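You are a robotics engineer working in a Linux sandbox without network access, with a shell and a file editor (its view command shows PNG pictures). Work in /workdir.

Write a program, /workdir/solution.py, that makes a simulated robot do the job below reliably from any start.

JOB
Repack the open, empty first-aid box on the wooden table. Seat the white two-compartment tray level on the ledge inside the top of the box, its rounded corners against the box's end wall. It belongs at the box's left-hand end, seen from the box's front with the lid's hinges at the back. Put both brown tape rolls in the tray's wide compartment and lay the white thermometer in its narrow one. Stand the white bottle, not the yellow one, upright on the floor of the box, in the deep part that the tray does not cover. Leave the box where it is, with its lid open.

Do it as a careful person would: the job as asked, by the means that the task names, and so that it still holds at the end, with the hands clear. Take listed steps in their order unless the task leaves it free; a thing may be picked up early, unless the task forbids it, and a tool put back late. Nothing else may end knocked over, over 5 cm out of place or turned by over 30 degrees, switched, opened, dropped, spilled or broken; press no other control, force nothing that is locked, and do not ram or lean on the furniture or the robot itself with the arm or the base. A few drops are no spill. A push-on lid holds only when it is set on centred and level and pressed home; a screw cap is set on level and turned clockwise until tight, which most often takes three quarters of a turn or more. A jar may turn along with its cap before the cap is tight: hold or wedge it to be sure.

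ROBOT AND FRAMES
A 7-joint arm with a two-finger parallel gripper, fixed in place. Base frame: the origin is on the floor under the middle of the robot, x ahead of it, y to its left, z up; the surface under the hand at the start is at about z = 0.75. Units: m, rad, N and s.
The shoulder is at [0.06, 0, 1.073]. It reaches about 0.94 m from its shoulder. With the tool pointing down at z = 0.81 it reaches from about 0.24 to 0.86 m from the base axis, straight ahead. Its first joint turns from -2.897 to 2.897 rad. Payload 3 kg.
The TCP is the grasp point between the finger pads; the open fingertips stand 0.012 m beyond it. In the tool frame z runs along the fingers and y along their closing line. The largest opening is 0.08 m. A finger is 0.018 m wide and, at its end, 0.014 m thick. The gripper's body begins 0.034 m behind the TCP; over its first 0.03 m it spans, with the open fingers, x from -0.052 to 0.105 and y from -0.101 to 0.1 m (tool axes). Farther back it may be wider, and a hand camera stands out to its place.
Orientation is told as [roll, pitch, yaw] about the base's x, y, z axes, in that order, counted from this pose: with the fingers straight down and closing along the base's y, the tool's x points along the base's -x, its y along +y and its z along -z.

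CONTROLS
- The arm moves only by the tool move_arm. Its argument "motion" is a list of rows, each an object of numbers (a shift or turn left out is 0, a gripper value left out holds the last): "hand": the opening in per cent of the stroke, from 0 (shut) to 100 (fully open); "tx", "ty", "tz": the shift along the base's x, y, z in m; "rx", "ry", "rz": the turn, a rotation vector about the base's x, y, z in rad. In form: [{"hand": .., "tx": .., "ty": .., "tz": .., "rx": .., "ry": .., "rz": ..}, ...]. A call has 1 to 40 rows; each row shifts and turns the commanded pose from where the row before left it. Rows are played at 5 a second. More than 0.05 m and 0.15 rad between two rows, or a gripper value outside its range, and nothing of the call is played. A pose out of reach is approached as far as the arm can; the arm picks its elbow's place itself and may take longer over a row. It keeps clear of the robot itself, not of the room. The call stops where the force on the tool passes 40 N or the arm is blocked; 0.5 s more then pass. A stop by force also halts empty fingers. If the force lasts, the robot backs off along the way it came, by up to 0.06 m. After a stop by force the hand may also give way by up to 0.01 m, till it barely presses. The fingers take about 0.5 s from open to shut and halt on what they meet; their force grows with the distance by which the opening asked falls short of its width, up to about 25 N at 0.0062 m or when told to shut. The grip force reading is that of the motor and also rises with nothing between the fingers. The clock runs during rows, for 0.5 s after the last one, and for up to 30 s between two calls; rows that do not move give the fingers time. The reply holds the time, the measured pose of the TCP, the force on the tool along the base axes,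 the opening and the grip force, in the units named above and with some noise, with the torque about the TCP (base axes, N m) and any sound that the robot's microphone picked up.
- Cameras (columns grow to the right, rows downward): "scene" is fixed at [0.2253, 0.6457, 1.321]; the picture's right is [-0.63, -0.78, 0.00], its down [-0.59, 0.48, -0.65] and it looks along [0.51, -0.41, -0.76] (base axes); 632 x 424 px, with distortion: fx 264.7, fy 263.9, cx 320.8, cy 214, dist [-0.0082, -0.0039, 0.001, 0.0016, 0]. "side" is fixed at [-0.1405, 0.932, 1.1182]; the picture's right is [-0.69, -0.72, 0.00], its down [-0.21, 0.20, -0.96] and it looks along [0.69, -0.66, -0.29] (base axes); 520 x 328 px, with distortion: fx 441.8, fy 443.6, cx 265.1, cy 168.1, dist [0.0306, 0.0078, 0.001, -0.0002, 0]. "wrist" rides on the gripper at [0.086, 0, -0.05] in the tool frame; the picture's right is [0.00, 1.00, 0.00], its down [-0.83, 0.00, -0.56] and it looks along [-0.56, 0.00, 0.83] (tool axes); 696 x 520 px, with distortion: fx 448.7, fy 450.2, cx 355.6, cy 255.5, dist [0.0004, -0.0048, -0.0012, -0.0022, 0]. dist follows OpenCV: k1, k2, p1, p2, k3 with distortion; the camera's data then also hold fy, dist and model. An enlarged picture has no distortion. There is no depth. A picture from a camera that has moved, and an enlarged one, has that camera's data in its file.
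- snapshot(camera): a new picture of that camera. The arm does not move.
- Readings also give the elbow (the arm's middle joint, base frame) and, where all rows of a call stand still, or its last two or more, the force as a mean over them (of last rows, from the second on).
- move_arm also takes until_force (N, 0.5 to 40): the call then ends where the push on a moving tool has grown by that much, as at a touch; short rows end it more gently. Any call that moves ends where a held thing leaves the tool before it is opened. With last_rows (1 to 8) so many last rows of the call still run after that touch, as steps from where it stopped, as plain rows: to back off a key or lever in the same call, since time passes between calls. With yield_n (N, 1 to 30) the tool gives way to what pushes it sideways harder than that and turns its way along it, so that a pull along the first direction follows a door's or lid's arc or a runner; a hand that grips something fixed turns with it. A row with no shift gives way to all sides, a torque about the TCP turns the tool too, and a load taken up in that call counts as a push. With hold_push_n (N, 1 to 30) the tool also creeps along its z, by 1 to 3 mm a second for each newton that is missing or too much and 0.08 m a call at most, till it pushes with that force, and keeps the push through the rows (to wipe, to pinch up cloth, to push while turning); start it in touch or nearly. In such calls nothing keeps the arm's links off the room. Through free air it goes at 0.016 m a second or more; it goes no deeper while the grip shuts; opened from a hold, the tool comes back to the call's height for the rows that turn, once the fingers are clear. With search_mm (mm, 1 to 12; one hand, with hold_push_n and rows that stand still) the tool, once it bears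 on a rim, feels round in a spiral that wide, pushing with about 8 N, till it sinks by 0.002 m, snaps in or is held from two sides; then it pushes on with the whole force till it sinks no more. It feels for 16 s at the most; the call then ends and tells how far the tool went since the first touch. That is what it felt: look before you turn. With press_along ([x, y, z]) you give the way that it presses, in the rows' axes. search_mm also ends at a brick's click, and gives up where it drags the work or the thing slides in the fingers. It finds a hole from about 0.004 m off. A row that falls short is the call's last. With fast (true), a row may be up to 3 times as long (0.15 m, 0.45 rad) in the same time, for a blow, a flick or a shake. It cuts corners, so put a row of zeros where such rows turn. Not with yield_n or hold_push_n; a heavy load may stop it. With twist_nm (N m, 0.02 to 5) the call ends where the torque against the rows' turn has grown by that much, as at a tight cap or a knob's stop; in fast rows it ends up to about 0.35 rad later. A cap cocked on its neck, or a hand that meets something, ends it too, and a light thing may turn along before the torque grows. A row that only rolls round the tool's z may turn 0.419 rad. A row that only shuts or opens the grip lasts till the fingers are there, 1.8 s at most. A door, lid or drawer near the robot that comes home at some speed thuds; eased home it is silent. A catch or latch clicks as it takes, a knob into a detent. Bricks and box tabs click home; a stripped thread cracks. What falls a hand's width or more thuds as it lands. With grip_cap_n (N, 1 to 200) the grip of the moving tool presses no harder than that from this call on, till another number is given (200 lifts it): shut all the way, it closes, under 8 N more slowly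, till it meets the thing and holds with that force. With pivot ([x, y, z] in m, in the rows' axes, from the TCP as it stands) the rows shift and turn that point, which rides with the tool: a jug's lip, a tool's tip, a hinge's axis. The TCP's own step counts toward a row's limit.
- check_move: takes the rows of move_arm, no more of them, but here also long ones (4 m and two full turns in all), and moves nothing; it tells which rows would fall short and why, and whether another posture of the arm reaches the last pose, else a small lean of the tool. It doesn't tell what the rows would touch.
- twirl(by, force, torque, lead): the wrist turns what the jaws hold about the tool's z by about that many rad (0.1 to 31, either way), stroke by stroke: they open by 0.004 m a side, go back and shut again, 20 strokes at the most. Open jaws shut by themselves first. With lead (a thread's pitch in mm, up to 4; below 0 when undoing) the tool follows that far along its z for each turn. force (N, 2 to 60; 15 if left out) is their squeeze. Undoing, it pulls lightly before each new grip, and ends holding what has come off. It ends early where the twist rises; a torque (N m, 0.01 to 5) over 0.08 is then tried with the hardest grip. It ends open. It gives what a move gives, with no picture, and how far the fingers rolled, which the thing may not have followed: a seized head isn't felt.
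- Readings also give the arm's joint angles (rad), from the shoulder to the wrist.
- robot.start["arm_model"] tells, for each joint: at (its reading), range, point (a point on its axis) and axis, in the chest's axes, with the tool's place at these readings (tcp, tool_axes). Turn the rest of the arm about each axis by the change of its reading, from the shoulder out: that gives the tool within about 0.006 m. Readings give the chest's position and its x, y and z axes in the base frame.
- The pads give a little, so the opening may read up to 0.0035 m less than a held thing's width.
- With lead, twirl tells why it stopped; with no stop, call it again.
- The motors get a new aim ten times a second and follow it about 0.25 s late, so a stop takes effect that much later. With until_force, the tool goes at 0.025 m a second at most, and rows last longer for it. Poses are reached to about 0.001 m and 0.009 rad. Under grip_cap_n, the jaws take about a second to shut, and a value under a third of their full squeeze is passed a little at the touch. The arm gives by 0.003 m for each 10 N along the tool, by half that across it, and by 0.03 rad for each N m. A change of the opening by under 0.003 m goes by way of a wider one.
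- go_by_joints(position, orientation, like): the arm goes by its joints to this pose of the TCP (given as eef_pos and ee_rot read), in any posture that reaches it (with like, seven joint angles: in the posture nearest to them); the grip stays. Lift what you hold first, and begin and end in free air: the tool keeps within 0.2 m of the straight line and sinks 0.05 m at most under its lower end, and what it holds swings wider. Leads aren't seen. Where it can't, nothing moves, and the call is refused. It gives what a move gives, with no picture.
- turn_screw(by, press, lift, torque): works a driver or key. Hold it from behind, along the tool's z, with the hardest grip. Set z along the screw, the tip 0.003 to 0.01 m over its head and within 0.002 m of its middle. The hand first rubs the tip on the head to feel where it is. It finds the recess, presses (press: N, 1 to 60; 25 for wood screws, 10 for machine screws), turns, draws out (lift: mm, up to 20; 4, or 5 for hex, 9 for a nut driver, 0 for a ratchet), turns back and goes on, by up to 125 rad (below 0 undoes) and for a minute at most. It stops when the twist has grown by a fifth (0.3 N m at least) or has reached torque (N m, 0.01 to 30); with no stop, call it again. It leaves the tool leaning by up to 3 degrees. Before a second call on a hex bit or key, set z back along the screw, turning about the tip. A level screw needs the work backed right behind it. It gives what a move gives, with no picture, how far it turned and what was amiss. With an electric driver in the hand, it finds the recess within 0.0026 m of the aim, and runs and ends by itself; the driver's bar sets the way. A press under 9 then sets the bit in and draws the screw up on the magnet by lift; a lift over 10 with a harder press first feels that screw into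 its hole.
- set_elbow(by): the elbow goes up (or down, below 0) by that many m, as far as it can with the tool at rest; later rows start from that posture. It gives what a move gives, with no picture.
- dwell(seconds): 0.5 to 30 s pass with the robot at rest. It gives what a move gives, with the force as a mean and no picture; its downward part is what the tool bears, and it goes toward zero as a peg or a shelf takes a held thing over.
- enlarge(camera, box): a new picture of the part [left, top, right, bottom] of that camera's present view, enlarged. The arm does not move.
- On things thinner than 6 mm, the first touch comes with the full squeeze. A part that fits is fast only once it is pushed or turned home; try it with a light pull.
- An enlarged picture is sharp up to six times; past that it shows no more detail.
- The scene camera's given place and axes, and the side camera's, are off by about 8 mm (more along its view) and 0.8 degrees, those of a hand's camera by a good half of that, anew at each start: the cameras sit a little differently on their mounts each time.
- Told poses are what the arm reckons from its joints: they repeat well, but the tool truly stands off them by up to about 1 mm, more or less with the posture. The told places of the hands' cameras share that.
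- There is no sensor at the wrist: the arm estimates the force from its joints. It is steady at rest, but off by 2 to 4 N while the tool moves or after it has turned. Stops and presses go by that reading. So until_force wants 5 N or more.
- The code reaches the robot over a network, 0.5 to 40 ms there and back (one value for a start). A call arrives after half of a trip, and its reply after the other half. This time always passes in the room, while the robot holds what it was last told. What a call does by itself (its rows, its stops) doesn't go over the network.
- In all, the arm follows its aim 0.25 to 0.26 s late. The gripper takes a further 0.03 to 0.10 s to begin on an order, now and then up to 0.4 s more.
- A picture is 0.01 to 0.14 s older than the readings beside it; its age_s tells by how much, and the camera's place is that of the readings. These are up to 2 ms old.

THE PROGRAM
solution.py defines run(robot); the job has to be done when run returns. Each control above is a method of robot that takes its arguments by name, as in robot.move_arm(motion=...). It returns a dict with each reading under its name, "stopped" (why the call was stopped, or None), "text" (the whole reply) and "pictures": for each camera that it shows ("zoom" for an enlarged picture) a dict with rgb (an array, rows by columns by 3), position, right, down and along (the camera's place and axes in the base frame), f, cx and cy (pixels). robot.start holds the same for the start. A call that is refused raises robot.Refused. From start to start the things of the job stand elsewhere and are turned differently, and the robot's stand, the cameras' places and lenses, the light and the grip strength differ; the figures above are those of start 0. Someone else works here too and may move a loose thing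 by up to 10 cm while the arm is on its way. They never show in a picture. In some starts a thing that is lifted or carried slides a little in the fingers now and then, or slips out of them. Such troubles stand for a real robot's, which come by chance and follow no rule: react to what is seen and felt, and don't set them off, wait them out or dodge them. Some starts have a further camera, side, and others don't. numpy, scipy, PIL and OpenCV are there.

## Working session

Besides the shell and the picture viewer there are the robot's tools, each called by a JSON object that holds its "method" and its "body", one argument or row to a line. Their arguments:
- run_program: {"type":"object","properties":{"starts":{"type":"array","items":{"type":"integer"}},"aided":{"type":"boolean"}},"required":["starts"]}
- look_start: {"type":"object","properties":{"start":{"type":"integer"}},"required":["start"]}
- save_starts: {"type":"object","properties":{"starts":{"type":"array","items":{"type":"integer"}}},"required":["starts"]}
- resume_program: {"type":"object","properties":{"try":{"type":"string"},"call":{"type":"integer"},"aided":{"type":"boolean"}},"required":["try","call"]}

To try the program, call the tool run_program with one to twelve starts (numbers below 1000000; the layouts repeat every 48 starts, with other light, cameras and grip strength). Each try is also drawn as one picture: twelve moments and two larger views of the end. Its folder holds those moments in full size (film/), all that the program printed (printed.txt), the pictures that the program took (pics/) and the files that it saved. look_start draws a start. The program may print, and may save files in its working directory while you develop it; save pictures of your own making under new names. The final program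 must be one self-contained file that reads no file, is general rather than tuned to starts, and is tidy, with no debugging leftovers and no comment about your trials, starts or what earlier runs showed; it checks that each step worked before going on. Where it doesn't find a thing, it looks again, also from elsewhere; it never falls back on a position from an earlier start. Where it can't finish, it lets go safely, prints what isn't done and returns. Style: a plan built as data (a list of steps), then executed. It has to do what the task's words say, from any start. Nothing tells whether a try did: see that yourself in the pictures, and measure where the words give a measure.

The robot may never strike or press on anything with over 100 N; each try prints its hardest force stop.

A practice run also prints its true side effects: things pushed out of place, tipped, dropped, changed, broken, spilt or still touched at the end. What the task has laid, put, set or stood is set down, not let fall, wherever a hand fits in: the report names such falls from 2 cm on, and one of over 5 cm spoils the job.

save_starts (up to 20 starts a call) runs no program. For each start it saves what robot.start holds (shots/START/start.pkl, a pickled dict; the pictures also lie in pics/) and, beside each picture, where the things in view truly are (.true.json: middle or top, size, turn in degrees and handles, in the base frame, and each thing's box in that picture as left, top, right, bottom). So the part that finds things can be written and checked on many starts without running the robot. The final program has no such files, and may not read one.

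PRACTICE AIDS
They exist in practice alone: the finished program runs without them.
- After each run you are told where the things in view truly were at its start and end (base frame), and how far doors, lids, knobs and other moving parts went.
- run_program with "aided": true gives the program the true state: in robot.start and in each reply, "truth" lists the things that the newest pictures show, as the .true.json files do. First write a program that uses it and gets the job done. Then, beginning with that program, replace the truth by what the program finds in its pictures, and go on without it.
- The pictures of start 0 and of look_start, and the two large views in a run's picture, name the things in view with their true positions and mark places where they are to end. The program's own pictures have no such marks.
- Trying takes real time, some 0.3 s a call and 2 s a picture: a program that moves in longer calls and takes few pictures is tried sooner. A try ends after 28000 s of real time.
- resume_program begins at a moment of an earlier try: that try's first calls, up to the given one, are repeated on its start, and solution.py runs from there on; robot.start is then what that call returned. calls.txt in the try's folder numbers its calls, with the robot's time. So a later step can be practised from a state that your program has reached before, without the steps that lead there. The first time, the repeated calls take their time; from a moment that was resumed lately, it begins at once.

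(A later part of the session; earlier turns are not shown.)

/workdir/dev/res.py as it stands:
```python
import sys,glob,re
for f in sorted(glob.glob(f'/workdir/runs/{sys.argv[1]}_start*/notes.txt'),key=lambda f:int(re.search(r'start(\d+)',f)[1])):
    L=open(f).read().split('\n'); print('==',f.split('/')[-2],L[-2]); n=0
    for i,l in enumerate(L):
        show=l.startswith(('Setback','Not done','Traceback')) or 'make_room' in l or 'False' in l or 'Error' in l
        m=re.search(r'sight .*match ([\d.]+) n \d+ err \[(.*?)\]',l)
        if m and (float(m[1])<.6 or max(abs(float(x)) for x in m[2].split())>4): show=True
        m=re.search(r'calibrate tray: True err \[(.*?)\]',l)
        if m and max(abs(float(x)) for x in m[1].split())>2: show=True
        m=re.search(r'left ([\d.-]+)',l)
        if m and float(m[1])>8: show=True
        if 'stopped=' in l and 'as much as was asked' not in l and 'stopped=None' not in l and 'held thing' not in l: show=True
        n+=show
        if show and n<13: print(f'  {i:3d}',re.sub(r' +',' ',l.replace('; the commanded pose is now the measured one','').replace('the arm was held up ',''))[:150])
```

{"method": "run_program", "body": {
  "starts": [64,65,66,67,68,69,71,72,73,78,56,58],
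  "aided": true
}}

```text
start 64: the program ran to its end; ended at 400 s after 257 calls; force stops 0; side effects: none; picture: runs/029_start64/film.png
truly, at the start (base frame, m): lift-out tray middle [0.5, 0.421, 0.766], turned -87.0 degrees; first-aid box ledge top [0.624, 0.616, 0.814], turned -44.0 degrees; plaster tape roll middle [0.387, 0.582, 0.762], turned 40.0 degrees; wide tray well top [0.499, 0.441, 0.753], turned -87.0 degrees; plaster tape roll middle [0.073, 0.372, 0.762], turned 129.0 degrees; digital thermometer middle [0.149, 0.608, 0.755], turned 144.0 degrees; narrow tray well top [0.502, 0.381, 0.753], turned -87.0 degrees; alcohol bottle middle [0.45, 0.118, 0.806], turned 177.0 degrees; first-aid box well top [0.704, 0.539, 0.753], turned -44.0 degrees; bottle cap middle [0.45, 0.118, 0.857], turned 177.0 degrees; long wrapped bandage middle [0.588, 0.284, 0.762]
truly, at the end (base frame, m): lift-out tray middle [0.624, 0.617, 0.831], turned -44.0 degrees; first-aid box ledge top [0.623, 0.617, 0.814], turned -45.0 degrees; plaster tape roll middle [0.62, 0.643, 0.83], turned -149.0 degrees; wide tray well top [0.61, 0.631, 0.817], turned -44.0 degrees; plaster tape roll middle [0.585, 0.608, 0.83], turned -116.0 degrees; digital thermometer middle [0.65, 0.584, 0.823], turned -134.0 degrees; narrow tray well top [0.653, 0.589, 0.817], turned -44.0 degrees; alcohol bottle middle [0.704, 0.54, 0.809], turned 9.0 degrees; long wrapped bandage middle [0.588, 0.284, 0.762]
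truly, parts that move: red latch turns from 0 (shut) to 70 (open) degrees: 70.7 at the start, 70.7 to 70.7 on the way, 70.7 at the end; first-aid box lid turns from 0 (shut) to 90 (open) degrees: 107.7 at the start, 107.6 to 108.2 on the way, 108.2 at the end; red carry handle turns from 0 (shut) to 90 (open) degrees: 0.3 at the start, 0.3 to 0.4 on the way, 0.4 at the end; thermometer button slides from 0 (shut) to 1 (open) mm: -0 at the start, -0 to -0 on the way, -0 at the end; clear case lid turns from 0 (shut) to 95 (open) degrees: -0 at the start, -0 to -0 on the way, -0 at the end
The box is packed.

start 65: the program ran to its end; ended at 276 s after 165 calls; force stops 0; side effects: none; picture: runs/029_start65/film.png
truly, at the start (base frame, m): lift-out tray middle [0.6, 0.2, 0.766], turned -92.0 degrees; first-aid box ledge top [0.827, 0.244, 0.814], turned -89.0 degrees; plaster tape roll middle [0.669, 0.497, 0.762], turned -40.0 degrees; wide tray well top [0.601, 0.22, 0.753], turned -92.0 degrees; plaster tape roll middle [0.326, 0.284, 0.762], turned -35.0 degrees; digital thermometer middle [0.386, 0.405, 0.755], turned -77.0 degrees; narrow tray well top [0.599, 0.16, 0.753], turned -92.0 degrees; alcohol bottle middle [0.359, 0.089, 0.806], turned 132.0 degrees; first-aid box well top [0.829, 0.133, 0.753], turned -89.0 degrees; bottle cap middle [0.359, 0.089, 0.857], turned 132.0 degrees; clear case lid middle [0.61, -0.198, 0.778], turned to -0.0 degrees (shut 0.0, open 95.0); alcohol swab sachet middle [0.596, -0.223, 0.756]; clear plastic case middle [0.609, -0.198, 0.761], turned -118.0 degrees; iodine swab sachet middle [0.62, -0.181, 0.758]; alcohol swab sachet middle [0.625, -0.175, 0.756]; paper scrap middle [0.628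, -0.083, 0.754], its own corners [[0.607, -0.089, 0.75], [0.639, -0.102, 0.75], [0.643, -0.08, 0.755], [0.618, -0.064, 0.75]], 100% lying open
truly, at the end (base frame, m): lift-out tray middle [0.827, 0.243, 0.831], turned -89.0 degrees; first-aid box ledge top [0.827, 0.246, 0.814], turned -90.0 degrees; plaster tape roll middle [0.792, 0.265, 0.83], turned -98.0 degrees; wide tray well top [0.827, 0.263, 0.817], turned -89.0 degrees; plaster tape roll middle [0.84, 0.265, 0.83], turned 160.0 degrees; digital thermometer middle [0.822, 0.202, 0.823], turned -179.0 degrees; narrow tray well top [0.828, 0.203, 0.817], turned -89.0 degrees; alcohol bottle middle [0.826, 0.131, 0.809], turned -109.0 degrees; first-aid box well top [0.826, 0.134, 0.753], turned -90.0 degrees; long wrapped bandage middle [0.566, 0.034, 0.762]; torn foil wrapper middle [0.662, -0.019, 0.753], its own corners [[0.642, 0.052, 0.75], [0.581, -0.009, 0.762], [0.686, -0.099, 0.77], [0.734, -0.028, 0.759]], 100% lying open; torn paper sleeve middle [0.691, 0.014, 0.754], its own corners [[0.662, 0.038, 0.754], [0.68, -0.018, 0.759], [0.724, -0.008, 0.765], [0.704, 0.048, 0.76]], 100% lying open; paper scrap middle [0.628, -0.083, 0.754], its own corners [[0.607, -0.089, 0.75], [0.639, -0.102, 0.75], [0.643, -0.08, 0.755], [0.618, -0.064, 0.75]], 100% lying open; bottle cap middle [0.826, 0.131, 0.86], turned -109.0 degrees
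truly, parts that move: clear case lid turns from 0 (shut) to 95 (open) degrees: -0 at the start, -0 to -0 on the way, -0 at the end; thermometer button slides from 0 (shut) to 1 (open) mm: -0 at the start, -0 to -0 on the way, -0 at the end; first-aid box lid turns from 0 (shut) to 90 (open) degrees: 107.7 at the start, 107.7 to 108.8 on the way, 108.7 at the end; red carry handle turns from 0 (shut) to 90 (open) degrees: 0.3 at the start, 0.3 to 0.4 on the way, 0.4 at the end
The box is packed.

start 66: the program ran to its end; ended at 283 s after 165 calls; force stops 0; side effects: digital thermometer was let fall 2 cm into its place; picture: runs/029_start66/film.png
truly, at the start (base frame, m): lift-out tray middle [0.595, 0.264, 0.766], turned -88.0 degrees; first-aid box ledge top [0.827, 0.244, 0.814], turned -89.0 degrees; plaster tape roll middle [0.512, 0.626, 0.762], turned 28.0 degrees; wide tray well top [0.594, 0.284, 0.753], turned -88.0 degrees; plaster tape roll middle [0.444, 0.185, 0.762], turned 137.0 degrees; digital thermometer middle [0.397, 0.528, 0.755], turned 6.0 degrees; narrow tray well top [0.596, 0.224, 0.753], turned -88.0 degrees; alcohol bottle middle [0.367, 0.309, 0.806], turned -159.0 degrees; bottle cap middle [0.367, 0.309, 0.857], turned -159.0 degrees; thermometer button middle [0.344, 0.522, 0.762], slid to -0.0 (shut 0.0, open 0.001)
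truly, at the end (base frame, m): lift-out tray middle [0.828, 0.241, 0.831], turned -89.0 degrees; first-aid box ledge top [0.827, 0.244, 0.814], turned -89.0 degrees; plaster tape roll middle [0.794, 0.262, 0.83], turned -108.0 degrees; wide tray well top [0.828, 0.261, 0.817], turned -89.0 degrees; plaster tape roll middle [0.841, 0.262, 0.83], turned -12.0 degrees; digital thermometer middle [0.824, 0.199, 0.823], turned -179.0 degrees; narrow tray well top [0.828, 0.201, 0.817], turned -89.0 degrees; alcohol bottle middle [0.829, 0.13, 0.809], turned -20.0 degrees; long wrapped bandage middle [0.566, 0.034, 0.762]; torn foil wrapper middle [0.662, -0.019, 0.753], its own corners [[0.642, 0.052, 0.75], [0.581, -0.009, 0.762], [0.686, -0.099, 0.77], [0.734, -0.028, 0.759]], 100% lying open; torn paper sleeve middle [0.691, 0.014, 0.754], its own corners [[0.662, 0.038, 0.754], [0.68, -0.018, 0.759], [0.724, -0.008, 0.765], [0.704, 0.048, 0.76]], 100% lying open; paper scrap middle [0.628, -0.083, 0.754], its own corners [[0.607, -0.089, 0.75], [0.639, -0.102, 0.75], [0.643, -0.08, 0.755], [0.618, -0.064, 0.75]], 100% lying open; bottle cap middle [0.829, 0.13, 0.86], turned -20.0 degrees
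truly, parts that move: thermometer button slides from 0 (shut) to 1 (open) mm: -0 at the start, -0 to -0 on the way, -0 at the end; clear case lid turns from 0 (shut) to 95 (open) degrees: -0 at the start, -0 to -0 on the way, -0 at the end; red latch turns from 0 (shut) to 70 (open) degrees: 70.7 at the start, 70.7 to 70.7 on the way, 70.7 at the end; first-aid box lid turns from 0 (shut) to 90 (open) degrees: 107.7 at the start, 107.7 to 107.7 on the way, 107.7 at the end; red carry handle turns from 0 (shut) to 90 (open) degrees: 0.3 at the start, 0.3 to 0.3 on the way, 0.3 at the end
The box is packed.

start 67: the program ran to its end; ended at 378 s after 205 calls; force stops 0; side effects: none; picture: runs/029_start67/film.png
truly, at the start (base frame, m): lift-out tray middle [0.614, 0.307, 0.766], turned -24.0 degrees; first-aid box ledge top [0.827, 0.344, 0.814], turned -89.0 degrees; plaster tape roll middle [0.612, 0.654, 0.762], turned -50.0 degrees; wide tray well top [0.596, 0.315, 0.753], turned -24.0 degrees; plaster tape roll middle [0.358, 0.475, 0.762], turned 11.0 degrees; digital thermometer middle [0.345, 0.674, 0.755], turned 157.0 degrees; narrow tray well top [0.651, 0.291, 0.753], turned -24.0 degrees; alcohol bottle middle [0.349, 0.545, 0.806], turned 66.0 degrees; first-aid box well top [0.829, 0.233, 0.753], turned -89.0 degrees; long wrapped bandage middle [0.566, 0.134, 0.762]
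truly, at the end (base frame, m): lift-out tray middle [0.828, 0.345, 0.831], turned -89.0 degrees; first-aid box ledge top [0.828, 0.346, 0.814], turned -90.0 degrees; plaster tape roll middle [0.823, 0.364, 0.83], turned -2.0 degrees; wide tray well top [0.828, 0.365, 0.817], turned -89.0 degrees; plaster tape roll middle [0.783, 0.365, 0.83], turned -149.0 degrees; digital thermometer middle [0.825, 0.303, 0.823], turned -180.0 degrees; narrow tray well top [0.829, 0.305, 0.817], turned -89.0 degrees; alcohol bottle middle [0.83, 0.231, 0.809], turned -119.0 degrees; long wrapped bandage middle [0.566, 0.134, 0.762]; paper scrap middle [0.628, 0.017, 0.754], its own corners [[0.607, 0.011, 0.75], [0.639, -0.002, 0.75], [0.643, 0.02, 0.755], [0.618, 0.036, 0.75]], 100% lying open; torn foil wrapper middle [0.662, 0.081, 0.753], its own corners [[0.642, 0.152, 0.75], [0.581, 0.091, 0.762], [0.686, 0.001, 0.77], [0.734, 0.072, 0.759]], 100% lying open; torn paper sleeve middle [0.691, 0.114, 0.754], its own corners [[0.662, 0.138, 0.754], [0.68, 0.082, 0.759], [0.724, 0.092, 0.765], [0.704, 0.148, 0.76]], 100% lying open; clear case lid middle [0.61, -0.098, 0.778], turned to -0.0 degrees (shut 0.0, open 95.0); iodine swab sachet middle [0.62, -0.081, 0.758]; alcohol swab sachet middle [0.625, -0.075, 0.756]; clear plastic case middle [0.609, -0.098, 0.761], turned -118.0 degrees
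truly, parts that move: clear case lid turns from 0 (shut) to 95 (open) degrees: -0 at the start, -0 to -0 on the way, -0 at the end; red latch turns from 0 (shut) to 70 (open) degrees: 70.7 at the start, 70.7 to 70.7 on the way, 70.7 at the end; first-aid box lid turns from 0 (shut) to 90 (open) degrees: 107.7 at the start, 107.6 to 108.1 on the way, 108.1 at the end; red carry handle turns from 0 (shut) to 90 (open) degrees: 0.3 at the start, 0.3 to 0.4 on the way, 0.4 at the end; thermometer button slides from 0 (shut) to 1 (open) mm: -0 at the start, -0 to -0 on the way, -0 at the end
The box is packed.

start 68: the program ran to its end; ended at 258 s after 165 calls; force stops 0; side effects: none; picture: runs/029_start68/film.png
truly, at the start (base frame, m): lift-out tray middle [0.531, 0.544, 0.766], turned -48.0 degrees; first-aid box ledge top [0.303, 0.695, 0.814], turned 46.0 degrees; plaster tape roll middle [0.254, 0.399, 0.762], turned -22.0 degrees; wide tray well top [0.518, 0.558, 0.753], turned -48.0 degrees; plaster tape roll middle [0.612, 0.204, 0.762], turned 157.0 degrees; digital thermometer middle [0.389, 0.201, 0.755], turned -68.0 degrees; narrow tray well top [0.558, 0.514, 0.753], turned -48.0 degrees; alcohol bottle middle [0.719, 0.434, 0.806], turned 88.0 degrees; long gauze roll middle [0.277, 0.515, 0.763]; short gauze roll middle [0.287, 0.572, 0.764]; thermometer button middle [0.369, 0.25, 0.762], slid to -0.0 (shut 0.0, open 0.001); first-aid box middle [0.34, 0.736, 0.802], turned 46.0 degrees; red latch middle [0.222, 0.851, 1.047], turned to 70.7 degrees (shut 0.0, open 70.0)
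truly, at the end (base frame, m): lift-out tray middle [0.304, 0.695, 0.831], turned 46.0 degrees; first-aid box ledge top [0.303, 0.694, 0.814], turned 45.0 degrees; plaster tape roll middle [0.275, 0.691, 0.83], turned 49.0 degrees; wide tray well top [0.29, 0.68, 0.817], turned 46.0 degrees; plaster tape roll middle [0.315, 0.655, 0.83], turned 109.0 degrees; digital thermometer middle [0.335, 0.72, 0.823], turned -45.0 degrees; narrow tray well top [0.332, 0.723, 0.817], turned 46.0 degrees; alcohol bottle middle [0.383, 0.775, 0.809], turned 77.0 degrees; long gauze roll middle [0.277, 0.515, 0.763]; short gauze roll middle [0.287, 0.572, 0.764]
truly, parts that move: thermometer button slides from 0 (shut) to 1 (open) mm: -0 at the start, -0 to -0 on the way, -0 at the end; red latch turns from 0 (shut) to 70 (open) degrees: 70.7 at the start, 70.7 to 70.7 on the way, 70.7 at the end; first-aid box lid turns from 0 (shut) to 90 (open) degrees: 107.7 at the start, 107.7 to 108.3 on the way, 108.3 at the end; red carry handle turns from 0 (shut) to 90 (open) degrees: 0.3 at the start, 0.3 to 0.4 on the way, 0.4 at the end; clear case lid turns from 0 (shut) to 95 (open) degrees: -0 at the start, -0 to -0 on the way, -0 at the end
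The box is packed.

start 69: the program ran to its end; ended at 294 s after 170 calls; force stops 0; side effects: none; picture: runs/029_start69/film.png
truly, at the start (base frame, m): lift-out tray middle [0.286, -0.556, 0.766], turned 2.0 degrees; first-aid box ledge top [0.344, -0.777, 0.814], turned -179.0 degrees; plaster tape roll middle [0.538, -0.452, 0.762], turned 57.0 degrees; wide tray well top [0.266, -0.557, 0.753], turned 2.0 degrees; plaster tape roll middle [0.403, -0.223, 0.762], turned -16.0 degrees; digital thermometer middle [0.474, -0.342, 0.755], turned 0.0 degrees; narrow tray well top [0.326, -0.555, 0.753], turned 2.0 degrees; alcohol bottle middle [0.213, -0.224, 0.806], turned -163.0 degrees; first-aid box well top [0.233, -0.779, 0.753], turned -179.0 degrees; bottle cap middle [0.213, -0.224, 0.857], turned -163.0 degrees; long wrapped bandage middle [0.134, -0.516, 0.762]; paper scrap middle [0.017, -0.578, 0.754], its own corners [[0.011, -0.557, 0.75], [-0.002, -0.589, 0.75], [0.02, -0.593, 0.755], [0.036, -0.568, 0.75]], 100% lying open; torn foil wrapper middle [0.081, -0.612, 0.753], its own corners [[0.152, -0.592, 0.75], [0.091, -0.531, 0.762], [0.001, -0.636, 0.77], [0.072, -0.684, 0.759]], 100% lying open; torn paper sleeve middle [0.114, -0.641, 0.754], its own corners [[0.138, -0.612, 0.754], [0.082, -0.63, 0.759], [0.092, -0.674, 0.765], [0.148, -0.654, 0.76]], 100% lying open; clear case lid middle [-0.098, -0.56, 0.778], turned to -0.0 degrees (shut 0.0, open 95.0); iodine swab sachet middle [-0.081, -0.57, 0.758]
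truly, at the end (base frame, m): lift-out tray middle [0.345, -0.777, 0.831], turned -179.0 degrees; first-aid box ledge top [0.346, -0.777, 0.814], turned -180.0 degrees; plaster tape roll middle [0.365, -0.783, 0.83], turned 116.0 degrees; wide tray well top [0.365, -0.777, 0.817], turned -179.0 degrees; plaster tape roll middle [0.365, -0.735, 0.83], turned 149.0 degrees; digital thermometer middle [0.303, -0.772, 0.823], turned 91.0 degrees; narrow tray well top [0.305, -0.777, 0.817], turned -179.0 degrees; alcohol bottle middle [0.232, -0.778, 0.809], turned -49.0 degrees; first-aid box well top [0.234, -0.777, 0.753], turned -180.0 degrees; long wrapped bandage middle [0.134, -0.516, 0.762]; torn foil wrapper middle [0.081, -0.612, 0.753], its own corners [[0.152, -0.592, 0.75], [0.091, -0.531, 0.762], [0.001, -0.636, 0.77], [0.072, -0.684, 0.759]], 100% lying open; paper scrap middle [0.017, -0.578, 0.754], its own corners [[0.011, -0.557, 0.75], [-0.002, -0.589, 0.75], [0.02, -0.593, 0.755], [0.036, -0.568, 0.75]], 100% lying open; torn paper sleeve middle [0.114, -0.641, 0.754], its own corners [[0.138, -0.612, 0.754], [0.082, -0.63, 0.759], [0.092, -0.674, 0.765], [0.148, -0.654, 0.76]], 100% lying open; bottle cap middle [0.232, -0.778, 0.86], turned -49.0 degrees
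truly, parts that move: clear case lid turns from 0 (shut) to 95 (open) degrees: -0 at the start, -0 to -0 on the way, -0 at the end; thermometer button slides from 0 (shut) to 1 (open) mm: -0 at the start, -0 to -0 on the way, -0 at the end; red latch turns from 0 (shut) to 70 (open) degrees: 70.7 at the start, 70.7 to 70.7 on the way, 70.7 at the end; first-aid box lid turns from 0 (shut) to 90 (open) degrees: 107.7 at the start, 107.7 to 108.4 on the way, 108.4 at the end; red carry handle turns from 0 (shut) to 90 (open) degrees: 0.3 at the start, 0.3 to 0.4 on the way, 0.4 at the end
The box is packed.

start 71: the program ran to its end; ended at 285 s after 164 calls; force stops 0; side effects: digital thermometer was let fall 2 cm into its place; picture: runs/029_start71/film.png
truly, at the start (base frame, m): lift-out tray middle [0.298, -0.529, 0.766], turned -39.0 degrees; first-aid box ledge top [0.294, -0.777, 0.814], turned -179.0 degrees; plaster tape roll middle [0.505, -0.664, 0.762], turned 0.0 degrees; wide tray well top [0.282, -0.516, 0.753], turned -39.0 degrees; plaster tape roll middle [0.323, -0.312, 0.762], turned 131.0 degrees; digital thermometer middle [0.629, -0.396, 0.755], turned -176.0 degrees; narrow tray well top [0.329, -0.554, 0.753], turned -39.0 degrees; alcohol bottle middle [0.404, -0.274, 0.806], turned -162.0 degrees; first-aid box well top [0.183, -0.779, 0.753], turned -179.0 degrees; long wrapped bandage middle [0.084, -0.516, 0.762]; paper scrap middle [-0.033, -0.578, 0.754], its own corners [[-0.039, -0.557, 0.75], [-0.052, -0.589, 0.75], [-0.03, -0.593, 0.755], [-0.014, -0.568, 0.75]], 100% lying open; torn foil wrapper middle [0.031, -0.612, 0.753], its own corners [[0.102, -0.592, 0.75], [0.041, -0.531, 0.762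], [-0.049, -0.636, 0.77], [0.022, -0.684, 0.759]], 100% lying open; clear case lid middle [-0.148, -0.56, 0.778], turned to -0.0 degrees (shut 0.0, open 95.0); iodine swab sachet middle [-0.131, -0.57, 0.758]; alcohol swab sachet middle [-0.125, -0.575, 0.756]; torn paper sleeve middle [0.064, -0.641, 0.754], its own corners [[0.088, -0.612, 0.754], [0.032, -0.63, 0.759], [0.042, -0.674, 0.765], [0.098, -0.654, 0.76]], 100% lying open
truly, at the end (base frame, m): lift-out tray middle [0.296, -0.778, 0.831], turned -179.0 degrees; first-aid box ledge top [0.297, -0.777, 0.814], turned 180.0 degrees; plaster tape roll middle [0.315, -0.741, 0.83], turned -25.0 degrees; wide tray well top [0.316, -0.777, 0.817], turned -179.0 degrees; plaster tape roll middle [0.318, -0.789, 0.83], turned 16.0 degrees; digital thermometer middle [0.256, -0.773, 0.823], turned 90.0 degrees; narrow tray well top [0.256, -0.778, 0.817], turned -179.0 degrees; alcohol bottle middle [0.185, -0.779, 0.809], turned -35.0 degrees; long wrapped bandage middle [0.084, -0.516, 0.762]; torn foil wrapper middle [0.031, -0.612, 0.753], its own corners [[0.102, -0.592, 0.75], [0.041, -0.531, 0.762], [-0.049, -0.636, 0.77], [0.022, -0.684, 0.759]], 100% lying open; torn paper sleeve middle [0.064, -0.641, 0.754], its own corners [[0.088, -0.612, 0.754], [0.032, -0.63, 0.759], [0.042, -0.674, 0.765], [0.098, -0.654, 0.76]], 100% lying open; paper scrap middle [-0.033, -0.578, 0.754], its own corners [[-0.039, -0.557, 0.75], [-0.052, -0.589, 0.75], [-0.03, -0.593, 0.755], [-0.014, -0.568, 0.75]], 100% lying open; bottle cap middle [0.185, -0.779, 0.86], turned -35.0 degrees
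truly, parts that move: clear case lid turns from 0 (shut) to 95 (open) degrees: -0 at the start, -0 to -0 on the way, -0 at the end; red latch turns from 0 (shut) to 70 (open) degrees: 70.7 at the start, 70.7 to 70.7 on the way, 70.7 at the end; first-aid box lid turns from 0 (shut) to 90 (open) degrees: 107.7 at the start, 107.7 to 108.4 on the way, 108.3 at the end; red carry handle turns from 0 (shut) to 90 (open) degrees: 0.3 at the start, 0.3 to 0.3 on the way, 0.3 at the end; thermometer button slides from 0 (shut) to 1 (open) mm: -0 at the start, -0 to -0 on the way, -0 at the end
The box is packed.

start 72: the program ran to its end; ended at 319 s after 202 calls; force stops 0; side effects: none; picture: runs/029_start72/film.png
truly, at the start (base frame, m): lift-out tray middle [0.524, 0.302, 0.766], turned -156.0 degrees; first-aid box ledge top [0.777, 0.344, 0.814], turned -89.0 degrees; plaster tape roll middle [0.491, 0.73, 0.762], turned -145.0 degrees; wide tray well top [0.542, 0.31, 0.753], turned -156.0 degrees; plaster tape roll middle [0.209, 0.371, 0.762], turned 1.0 degrees; digital thermometer middle [0.391, 0.528, 0.755], turned -85.0 degrees; narrow tray well top [0.488, 0.286, 0.753], turned -156.0 degrees; alcohol bottle middle [0.321, 0.292, 0.806], turned -150.0 degrees; long wrapped bandage middle [0.517, 0.134, 0.762]; bottle cap middle [0.321, 0.292, 0.857], turned -150.0 degrees; paper scrap middle [0.578, 0.017, 0.754], its own corners [[0.557, 0.011, 0.75], [0.589, -0.002, 0.75], [0.593, 0.02, 0.755], [0.568, 0.036, 0.75]], 100% lying open; torn foil wrapper middle [0.612, 0.081, 0.753], its own corners [[0.592, 0.151, 0.75], [0.531, 0.091, 0.762], [0.636, 0.001, 0.77], [0.684, 0.072, 0.759]], 100% lying open; clear case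 lid middle [0.559, -0.098, 0.778], turned to -0.0 degrees (shut 0.0, open 95.0); torn paper sleeve middle [0.641, 0.114, 0.754], its own corners [[0.612, 0.138, 0.754], [0.63, 0.082, 0.759], [0.674, 0.092, 0.765], [0.654, 0.148, 0.76]], 100% lying open; iodine swab sachet middle [0.57, -0.081, 0.758]; alcohol swab sachet middle [0.575, -0.075, 0.756]
truly, at the end (base frame, m): lift-out tray middle [0.776, 0.345, 0.831], turned -90.0 degrees; first-aid box ledge top [0.776, 0.346, 0.814], turned -90.0 degrees; plaster tape roll middle [0.74, 0.366, 0.83], turned 92.0 degrees; wide tray well top [0.776, 0.365, 0.817], turned -90.0 degrees; plaster tape roll middle [0.788, 0.366, 0.83], turned -119.0 degrees; digital thermometer middle [0.774, 0.304, 0.823], turned 180.0 degrees; narrow tray well top [0.776, 0.305, 0.817], turned -90.0 degrees; alcohol bottle middle [0.777, 0.234, 0.809], turned -19.0 degrees; long wrapped bandage middle [0.517, 0.134, 0.762]; torn foil wrapper middle [0.612, 0.081, 0.753], its own corners [[0.592, 0.151, 0.75], [0.531, 0.091, 0.762], [0.636, 0.001, 0.77], [0.684, 0.072, 0.759]], 100% lying open; paper scrap middle [0.578, 0.017, 0.754], its own corners [[0.557, 0.011, 0.75], [0.589, -0.002, 0.75], [0.593, 0.02, 0.755], [0.568, 0.036, 0.75]], 100% lying open; torn paper sleeve middle [0.641, 0.114, 0.754], its own corners [[0.612, 0.138, 0.754], [0.63, 0.082, 0.759], [0.674, 0.092, 0.765], [0.654, 0.148, 0.76]], 100% lying open; bottle cap middle [0.777, 0.234, 0.86], turned -19.0 degrees; clear case lid middle [0.559, -0.098, 0.778], turned to -0.0 degrees (shut 0.0, open 95.0); bottle cap middle [0.76, 0.007, 0.839], turned -58.0 degrees; alcohol swab sachet middle [0.575, -0.075, 0.756]
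truly, parts that move: clear case lid turns from 0 (shut) to 95 (open) degrees: -0 at the start, -0 to -0 on the way, -0 at the end; red latch turns from 0 (shut) to 70 (open) degrees: 70.7 at the start, 70.7 to 70.7 on the way, 70.7 at the end; first-aid box lid turns from 0 (shut) to 90 (open) degrees: 107.7 at the start, 107.7 to 108.8 on the way, 108.8 at the end; red carry handle turns from 0 (shut) to 90 (open) degrees: 0.3 at the start, 0.3 to 0.4 on the way, 0.4 at the end; thermometer button slides from 0 (shut) to 1 (open) mm: -0 at the start, -0 to -0 on the way, -0 at the end
The box is packed.

start 73: the program ran to its end; ended at 288 s after 161 calls; force stops 0; side effects: none; picture: runs/029_start73/film.png
truly, at the start (base frame, m): lift-out tray middle [0.459, 0.61, 0.766], turned 173.0 degrees; first-aid box ledge top [0.233, 0.765, 0.814], turned 46.0 degrees; plaster tape roll middle [0.198, 0.269, 0.762], turned 100.0 degrees; wide tray well top [0.479, 0.608, 0.753], turned 173.0 degrees; plaster tape roll middle [0.573, 0.339, 0.762], turned 88.0 degrees; digital thermometer middle [0.282, 0.319, 0.755], turned 96.0 degrees; narrow tray well top [0.419, 0.615, 0.753], turned 173.0 degrees; alcohol bottle middle [0.713, 0.484, 0.806], turned 150.0 degrees; first-aid box well top [0.31, 0.845, 0.753], turned 46.0 degrees; long gauze roll middle [0.206, 0.586, 0.763]; short gauze roll middle [0.216, 0.643, 0.764]; thermometer button middle [0.288, 0.265, 0.762], slid to -0.0 (shut 0.0, open 0.001); red latch middle [0.151, 0.922, 1.047], turned to 70.7 degrees (shut 0.0, open 70.0); first-aid box lid middle [0.163, 0.91, 0.932], turned to 107.7 degrees (shut 0.0, open 90.0); first-aid box middle [0.269, 0.807, 0.802],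 turned 46.0 degrees; red carry handle middle [0.158, 0.915, 0.9], turned to 0.3 degrees (shut 0.0, open 90.0)
truly, at the end (base frame, m): lift-out tray middle [0.233, 0.765, 0.831], turned 46.0 degrees; first-aid box ledge top [0.233, 0.764, 0.814], turned 45.0 degrees; plaster tape roll middle [0.238, 0.73, 0.83], turned -138.0 degrees; wide tray well top [0.219, 0.75, 0.817], turned 46.0 degrees; plaster tape roll middle [0.205, 0.761, 0.83], turned 57.0 degrees; digital thermometer middle [0.265, 0.791, 0.823], turned -44.0 degrees; narrow tray well top [0.261, 0.793, 0.817], turned 46.0 degrees; alcohol bottle middle [0.311, 0.845, 0.809], turned -118.0 degrees; long gauze roll middle [0.206, 0.586, 0.763]; short gauze roll middle [0.216, 0.643, 0.764]
truly, parts that move: thermometer button slides from 0 (shut) to 1 (open) mm: -0 at the start, -0 to -0 on the way, -0 at the end; red latch turns from 0 (shut) to 70 (open) degrees: 70.7 at the start, 70.7 to 70.7 on the way, 70.7 at the end; first-aid box lid turns from 0 (shut) to 90 (open) degrees: 107.7 at the start, 107.7 to 108.7 on the way, 108.7 at the end; red carry handle turns from 0 (shut) to 90 (open) degrees: 0.3 at the start, 0.3 to 0.3 on the way, 0.3 at the end; clear case lid turns from 0 (shut) to 95 (open) degrees: -0 at the start, -0 to -0 on the way, -0 at the end
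The box is packed.

start 78: the program ran to its end; ended at 316 s after 193 calls; force stops 0; side effects: none; picture: runs/029_start78/film.png
truly, at the start (base frame, m): lift-out tray middle [0.607, 0.264, 0.766], turned -180.0 degrees; first-aid box ledge top [0.777, 0.294, 0.814], turned -89.0 degrees; plaster tape roll middle [0.466, 0.272, 0.762], turned -150.0 degrees; wide tray well top [0.627, 0.264, 0.753], turned -180.0 degrees; plaster tape roll middle [0.437, 0.34, 0.762], turned 171.0 degrees; digital thermometer middle [0.295, 0.464, 0.755], turned 35.0 degrees; narrow tray well top [0.567, 0.264, 0.753], turned -180.0 degrees; alcohol bottle middle [0.364, 0.245, 0.806], turned 25.0 degrees; first-aid box well top [0.779, 0.183, 0.753], turned -89.0 degrees; long wrapped bandage middle [0.517, 0.084, 0.762]; bottle cap middle [0.76, -0.043, 0.839], turned -58.0 degrees; torn foil wrapper middle [0.612, 0.031, 0.753], its own corners [[0.592, 0.101, 0.75], [0.531, 0.041, 0.762], [0.636, -0.049, 0.77], [0.684, 0.022, 0.759]], 100% lying open; paper scrap middle [0.578, -0.033, 0.754], its own corners [[0.557, -0.039, 0.75], [0.589, -0.052, 0.75], [0.593, -0.03, 0.755], [0.568, -0.014, 0.75]], 100% lying open; torn paper sleeve middle [0.641, 0.064, 0.754], its own corners [[0.612, 0.088, 0.754], [0.63, 0.032, 0.759], [0.674, 0.042, 0.765], [0.654, 0.098, 0.76]], 100% lying open; bottle cap middle [0.364, 0.245, 0.857], turned 25.0 degrees; short wrapped bandage middle [0.671, -0.055, 0.763]
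truly, at the end (base frame, m): lift-out tray middle [0.776, 0.297, 0.831], turned -90.0 degrees; first-aid box ledge top [0.776, 0.3, 0.814], turned -90.0 degrees; plaster tape roll middle [0.795, 0.32, 0.83], turned 50.0 degrees; wide tray well top [0.776, 0.317, 0.817], turned -90.0 degrees; plaster tape roll middle [0.741, 0.32, 0.83], turned 112.0 degrees; digital thermometer middle [0.771, 0.258, 0.823], turned 180.0 degrees; narrow tray well top [0.776, 0.257, 0.817], turned -90.0 degrees; alcohol bottle middle [0.776, 0.187, 0.809], turned 161.0 degrees; long wrapped bandage middle [0.517, 0.084, 0.762]; torn foil wrapper middle [0.612, 0.031, 0.753], its own corners [[0.592, 0.101, 0.75], [0.531, 0.041, 0.762], [0.636, -0.049, 0.77], [0.684, 0.022, 0.759]], 100% lying open; torn paper sleeve middle [0.641, 0.064, 0.754], its own corners [[0.612, 0.088, 0.754], [0.63, 0.032, 0.759], [0.674, 0.042, 0.765], [0.654, 0.098, 0.76]], 100% lying open; paper scrap middle [0.578, -0.033, 0.754], its own corners [[0.557, -0.039, 0.75], [0.589, -0.052, 0.75], [0.593, -0.03, 0.755], [0.568, -0.014, 0.75]], 100% lying open; bottle cap middle [0.776, 0.187, 0.86], turned 161.0 degrees; bottle cap middle [0.76, -0.043, 0.839], turned -58.0 degrees; clear case lid middle [0.559, -0.148, 0.778], turned to -0.0 degrees (shut 0.0, open 95.0); short wrapped bandage middle [0.671, -0.055, 0.763]
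truly, parts that move: clear case lid turns from 0 (shut) to 95 (open) degrees: -0 at the start, -0 to -0 on the way, -0 at the end; thermometer button slides from 0 (shut) to 1 (open) mm: -0 at the start, -0 to -0 on the way, -0 at the end; red latch turns from 0 (shut) to 70 (open) degrees: 70.7 at the start, 70.7 to 70.7 on the way, 70.7 at the end; first-aid box lid turns from 0 (shut) to 90 (open) degrees: 107.7 at the start, 107.7 to 109.2 on the way, 109.1 at the end; red carry handle turns from 0 (shut) to 90 (open) degrees: 0.3 at the start, 0.3 to 0.4 on the way, 0.4 at the end
The box is packed.

start 56: the program ran to its end; ended at 437 s after 270 calls; force stops 0; side effects: none; picture: runs/029_start56/film.png
truly, at the start (base frame, m): lift-out tray middle [0.575, 0.327, 0.766], turned 0.0 degrees; first-aid box ledge top [0.777, 0.344, 0.814], turned -89.0 degrees; plaster tape roll middle [0.47, 0.684, 0.762], turned -56.0 degrees; wide tray well top [0.555, 0.327, 0.753], turned 0.0 degrees; plaster tape roll middle [0.425, 0.46, 0.762], turned 73.0 degrees; digital thermometer middle [0.391, 0.554, 0.755], turned -127.0 degrees; narrow tray well top [0.615, 0.327, 0.753], turned 0.0 degrees; alcohol bottle middle [0.36, 0.247, 0.806], turned 99.0 degrees; first-aid box well top [0.779, 0.233, 0.753], turned -89.0 degrees; bottle cap middle [0.36, 0.247, 0.857], turned 99.0 degrees; long wrapped bandage middle [0.516, 0.134, 0.762]; torn foil wrapper middle [0.612, 0.081, 0.753], its own corners [[0.592, 0.152, 0.75], [0.531, 0.091, 0.762], [0.636, 0.001, 0.77], [0.684, 0.072, 0.759]], 100% lying open; torn paper sleeve middle [0.641, 0.114, 0.754], its own corners [[0.612, 0.138, 0.754], [0.63, 0.082, 0.759], [0.674, 0.092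, 0.765], [0.654, 0.148, 0.76]], 100% lying open; bottle cap middle [0.76, 0.007, 0.839], turned -58.0 degrees; paper scrap middle [0.578, 0.017, 0.754], its own corners [[0.557, 0.011, 0.75], [0.589, -0.002, 0.75], [0.593, 0.02, 0.755], [0.568, 0.036, 0.75]], 100% lying open; short wrapped bandage middle [0.671, -0.005, 0.763]
truly, at the end (base frame, m): lift-out tray middle [0.777, 0.345, 0.831], turned -89.0 degrees; first-aid box ledge top [0.777, 0.345, 0.814], turned -90.0 degrees; plaster tape roll middle [0.741, 0.366, 0.83], turned -133.0 degrees; wide tray well top [0.777, 0.365, 0.817], turned -89.0 degrees; plaster tape roll middle [0.791, 0.367, 0.83], turned -104.0 degrees; digital thermometer middle [0.771, 0.304, 0.824], turned -179.0 degrees; narrow tray well top [0.778, 0.305, 0.817], turned -89.0 degrees; alcohol bottle middle [0.779, 0.232, 0.809], turned -136.0 degrees; long wrapped bandage middle [0.516, 0.134, 0.762]; torn foil wrapper middle [0.612, 0.081, 0.753], its own corners [[0.591, 0.151, 0.75], [0.531, 0.091, 0.762], [0.636, 0.001, 0.77], [0.684, 0.072, 0.758]], 100% lying open; paper scrap middle [0.578, 0.017, 0.754], its own corners [[0.557, 0.011, 0.75], [0.589, -0.002, 0.75], [0.593, 0.02, 0.755], [0.568, 0.036, 0.75]], 100% lying open; torn paper sleeve middle [0.645, 0.089, 0.755], its own corners [[0.609, 0.077, 0.757], [0.667, 0.062, 0.76], [0.682, 0.104, 0.765], [0.625, 0.118, 0.761]], 100% lying open; bottle cap middle [0.779, 0.232, 0.86], turned -136.0 degrees; clear case lid middle [0.56, -0.098, 0.778], turned to -0.0 degrees (shut 0.0, open 95.0); bottle cap middle [0.76, 0.007, 0.839], turned -58.0 degrees; alcohol swab sachet middle [0.575, -0.075, 0.756]
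truly, parts that move: clear case lid turns from 0 (shut) to 95 (open) degrees: -0 at the start, -0 to -0 on the way, -0 at the end; red latch turns from 0 (shut) to 70 (open) degrees: 70.7 at the start, 70.7 to 70.7 on the way, 70.7 at the end; first-aid box lid turns from 0 (shut) to 90 (open) degrees: 107.7 at the start, 107.7 to 108.2 on the way, 108.2 at the end; red carry handle turns from 0 (shut) to 90 (open) degrees: 0.3 at the start, 0.3 to 0.4 on the way, 0.4 at the end; thermometer button slides from 0 (shut) to 1 (open) mm: -0 at the start, -0 to -0 on the way, -0 at the end
The box is packed.

start 58: the program ran to its end; ended at 320 s after 188 calls; force stops 0; side effects: none; picture: runs/029_start58/film.png
truly, at the start (base frame, m): lift-out tray middle [0.557, 0.248, 0.766], turned -43.0 degrees; first-aid box ledge top [0.777, 0.294, 0.814], turned -89.0 degrees; plaster tape roll middle [0.47, 0.566, 0.762], turned -51.0 degrees; wide tray well top [0.542, 0.262, 0.753], turned -43.0 degrees; plaster tape roll middle [0.288, 0.183, 0.762], turned 65.0 degrees; digital thermometer middle [0.239, 0.464, 0.755], turned -52.0 degrees; narrow tray well top [0.586, 0.221, 0.753], turned -43.0 degrees; alcohol bottle middle [0.278, 0.292, 0.806], turned 1.0 degrees; bottle cap middle [0.278, 0.292, 0.857], turned 1.0 degrees; thermometer button middle [0.205, 0.506, 0.762], slid to -0.0 (shut 0.0, open 0.001)
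truly, at the end (base frame, m): lift-out tray middle [0.778, 0.294, 0.831], turned -89.0 degrees; first-aid box ledge top [0.777, 0.296, 0.814], turned -90.0 degrees; plaster tape roll middle [0.743, 0.315, 0.83], turned 80.0 degrees; wide tray well top [0.777, 0.314, 0.817], turned -89.0 degrees; plaster tape roll middle [0.796, 0.316, 0.83], turned 140.0 degrees; digital thermometer middle [0.784, 0.254, 0.823], turned 1.0 degrees; narrow tray well top [0.779, 0.254, 0.817], turned -89.0 degrees; alcohol bottle middle [0.779, 0.181, 0.809], turned 129.0 degrees; long wrapped bandage middle [0.516, 0.084, 0.762]; torn foil wrapper middle [0.612, 0.031, 0.753], its own corners [[0.592, 0.102, 0.75], [0.531, 0.041, 0.762], [0.636, -0.049, 0.77], [0.684, 0.022, 0.759]], 100% lying open; torn paper sleeve middle [0.641, 0.064, 0.754], its own corners [[0.612, 0.088, 0.754], [0.63, 0.032, 0.759], [0.674, 0.042, 0.765], [0.654, 0.098, 0.76]], 100% lying open; paper scrap middle [0.578, -0.033, 0.754], its own corners [[0.557, -0.039, 0.75], [0.589, -0.052, 0.75], [0.593, -0.03, 0.755], [0.568, -0.014, 0.75]], 100% lying open; thermometer button middle [0.73, 0.254, 0.829], slid to -0.0 (shut 0.0, open 0.001); bottle cap middle [0.779, 0.181, 0.86], turned 129.0 degrees; bottle cap middle [0.76, -0.043, 0.839], turned -58.0 degrees; clear case lid middle [0.56, -0.148, 0.778], turned to -0.0 degrees (shut 0.0, open 95.0)
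truly, parts that move: thermometer button slides from 0 (shut) to 1 (open) mm: -0 at the start, -0 to -0 on the way, -0 at the end; clear case lid turns from 0 (shut) to 95 (open) degrees: -0 at the start, -0 to -0 on the way, -0 at the end; red latch turns from 0 (shut) to 70 (open) degrees: 70.7 at the start, 70.7 to 70.7 on the way, 70.7 at the end; first-aid box lid turns from 0 (shut) to 90 (open) degrees: 107.7 at the start, 107.7 to 108.3 on the way, 108.3 at the end; red carry handle turns from 0 (shut) to 90 (open) degrees: 0.3 at the start, 0.3 to 0.4 on the way, 0.4 at the end
The box is packed.
```

```bash
cd /workdir; python3 dev/res.py 029
```

```text
== 029_start56 cpu 53 rss 263
   24  39 88s p12 make_room tray
   41  67 126s p17 sight_askew tray tray: True askew False match [0.98, 0.87] err [-0.6 -0.1 0.5] yaw -0.1 tilt 0/0
  109 Setback: the thermometer has moved.
  132 Setback: (stopped in row 23: the held thing left the tool).
  134  185 312s p38 sight thermometer thermometer: False 
  144  191 328s p40 make_room thermometer
== 029_start58 cpu 39 rss 229
   90 Setback: the thermometer has moved.
== 029_start64 cpu 38 rss 241
   93 Setback: the thermometer has moved.
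  116 Setback: (stopped in row 13: the held thing left the tool).
  139 Setback: (stopped in row 7: the held thing left the tool).
  181 Setback: (stopped in row 4: the held thing left the tool).
== 029_start65 cpu 35 rss 219
== 029_start66 cpu 34 rss 228
== 029_start67 cpu 37 rss 222
   81  120 225s p24 make_room thermometer
== 029_start68 cpu 25 rss 214
== 029_start69 cpu 31 rss 224
== 029_start71 cpu 35 rss 220
== 029_start72 cpu 38 rss 231
   57  94 163s p21 feel_down : left 9.1 w 33.8
   98 Setback: (stopped in row 10: the held thing left the tool).
== 029_start73 cpu 22 rss 221
== 029_start78 cpu 40 rss 228
```

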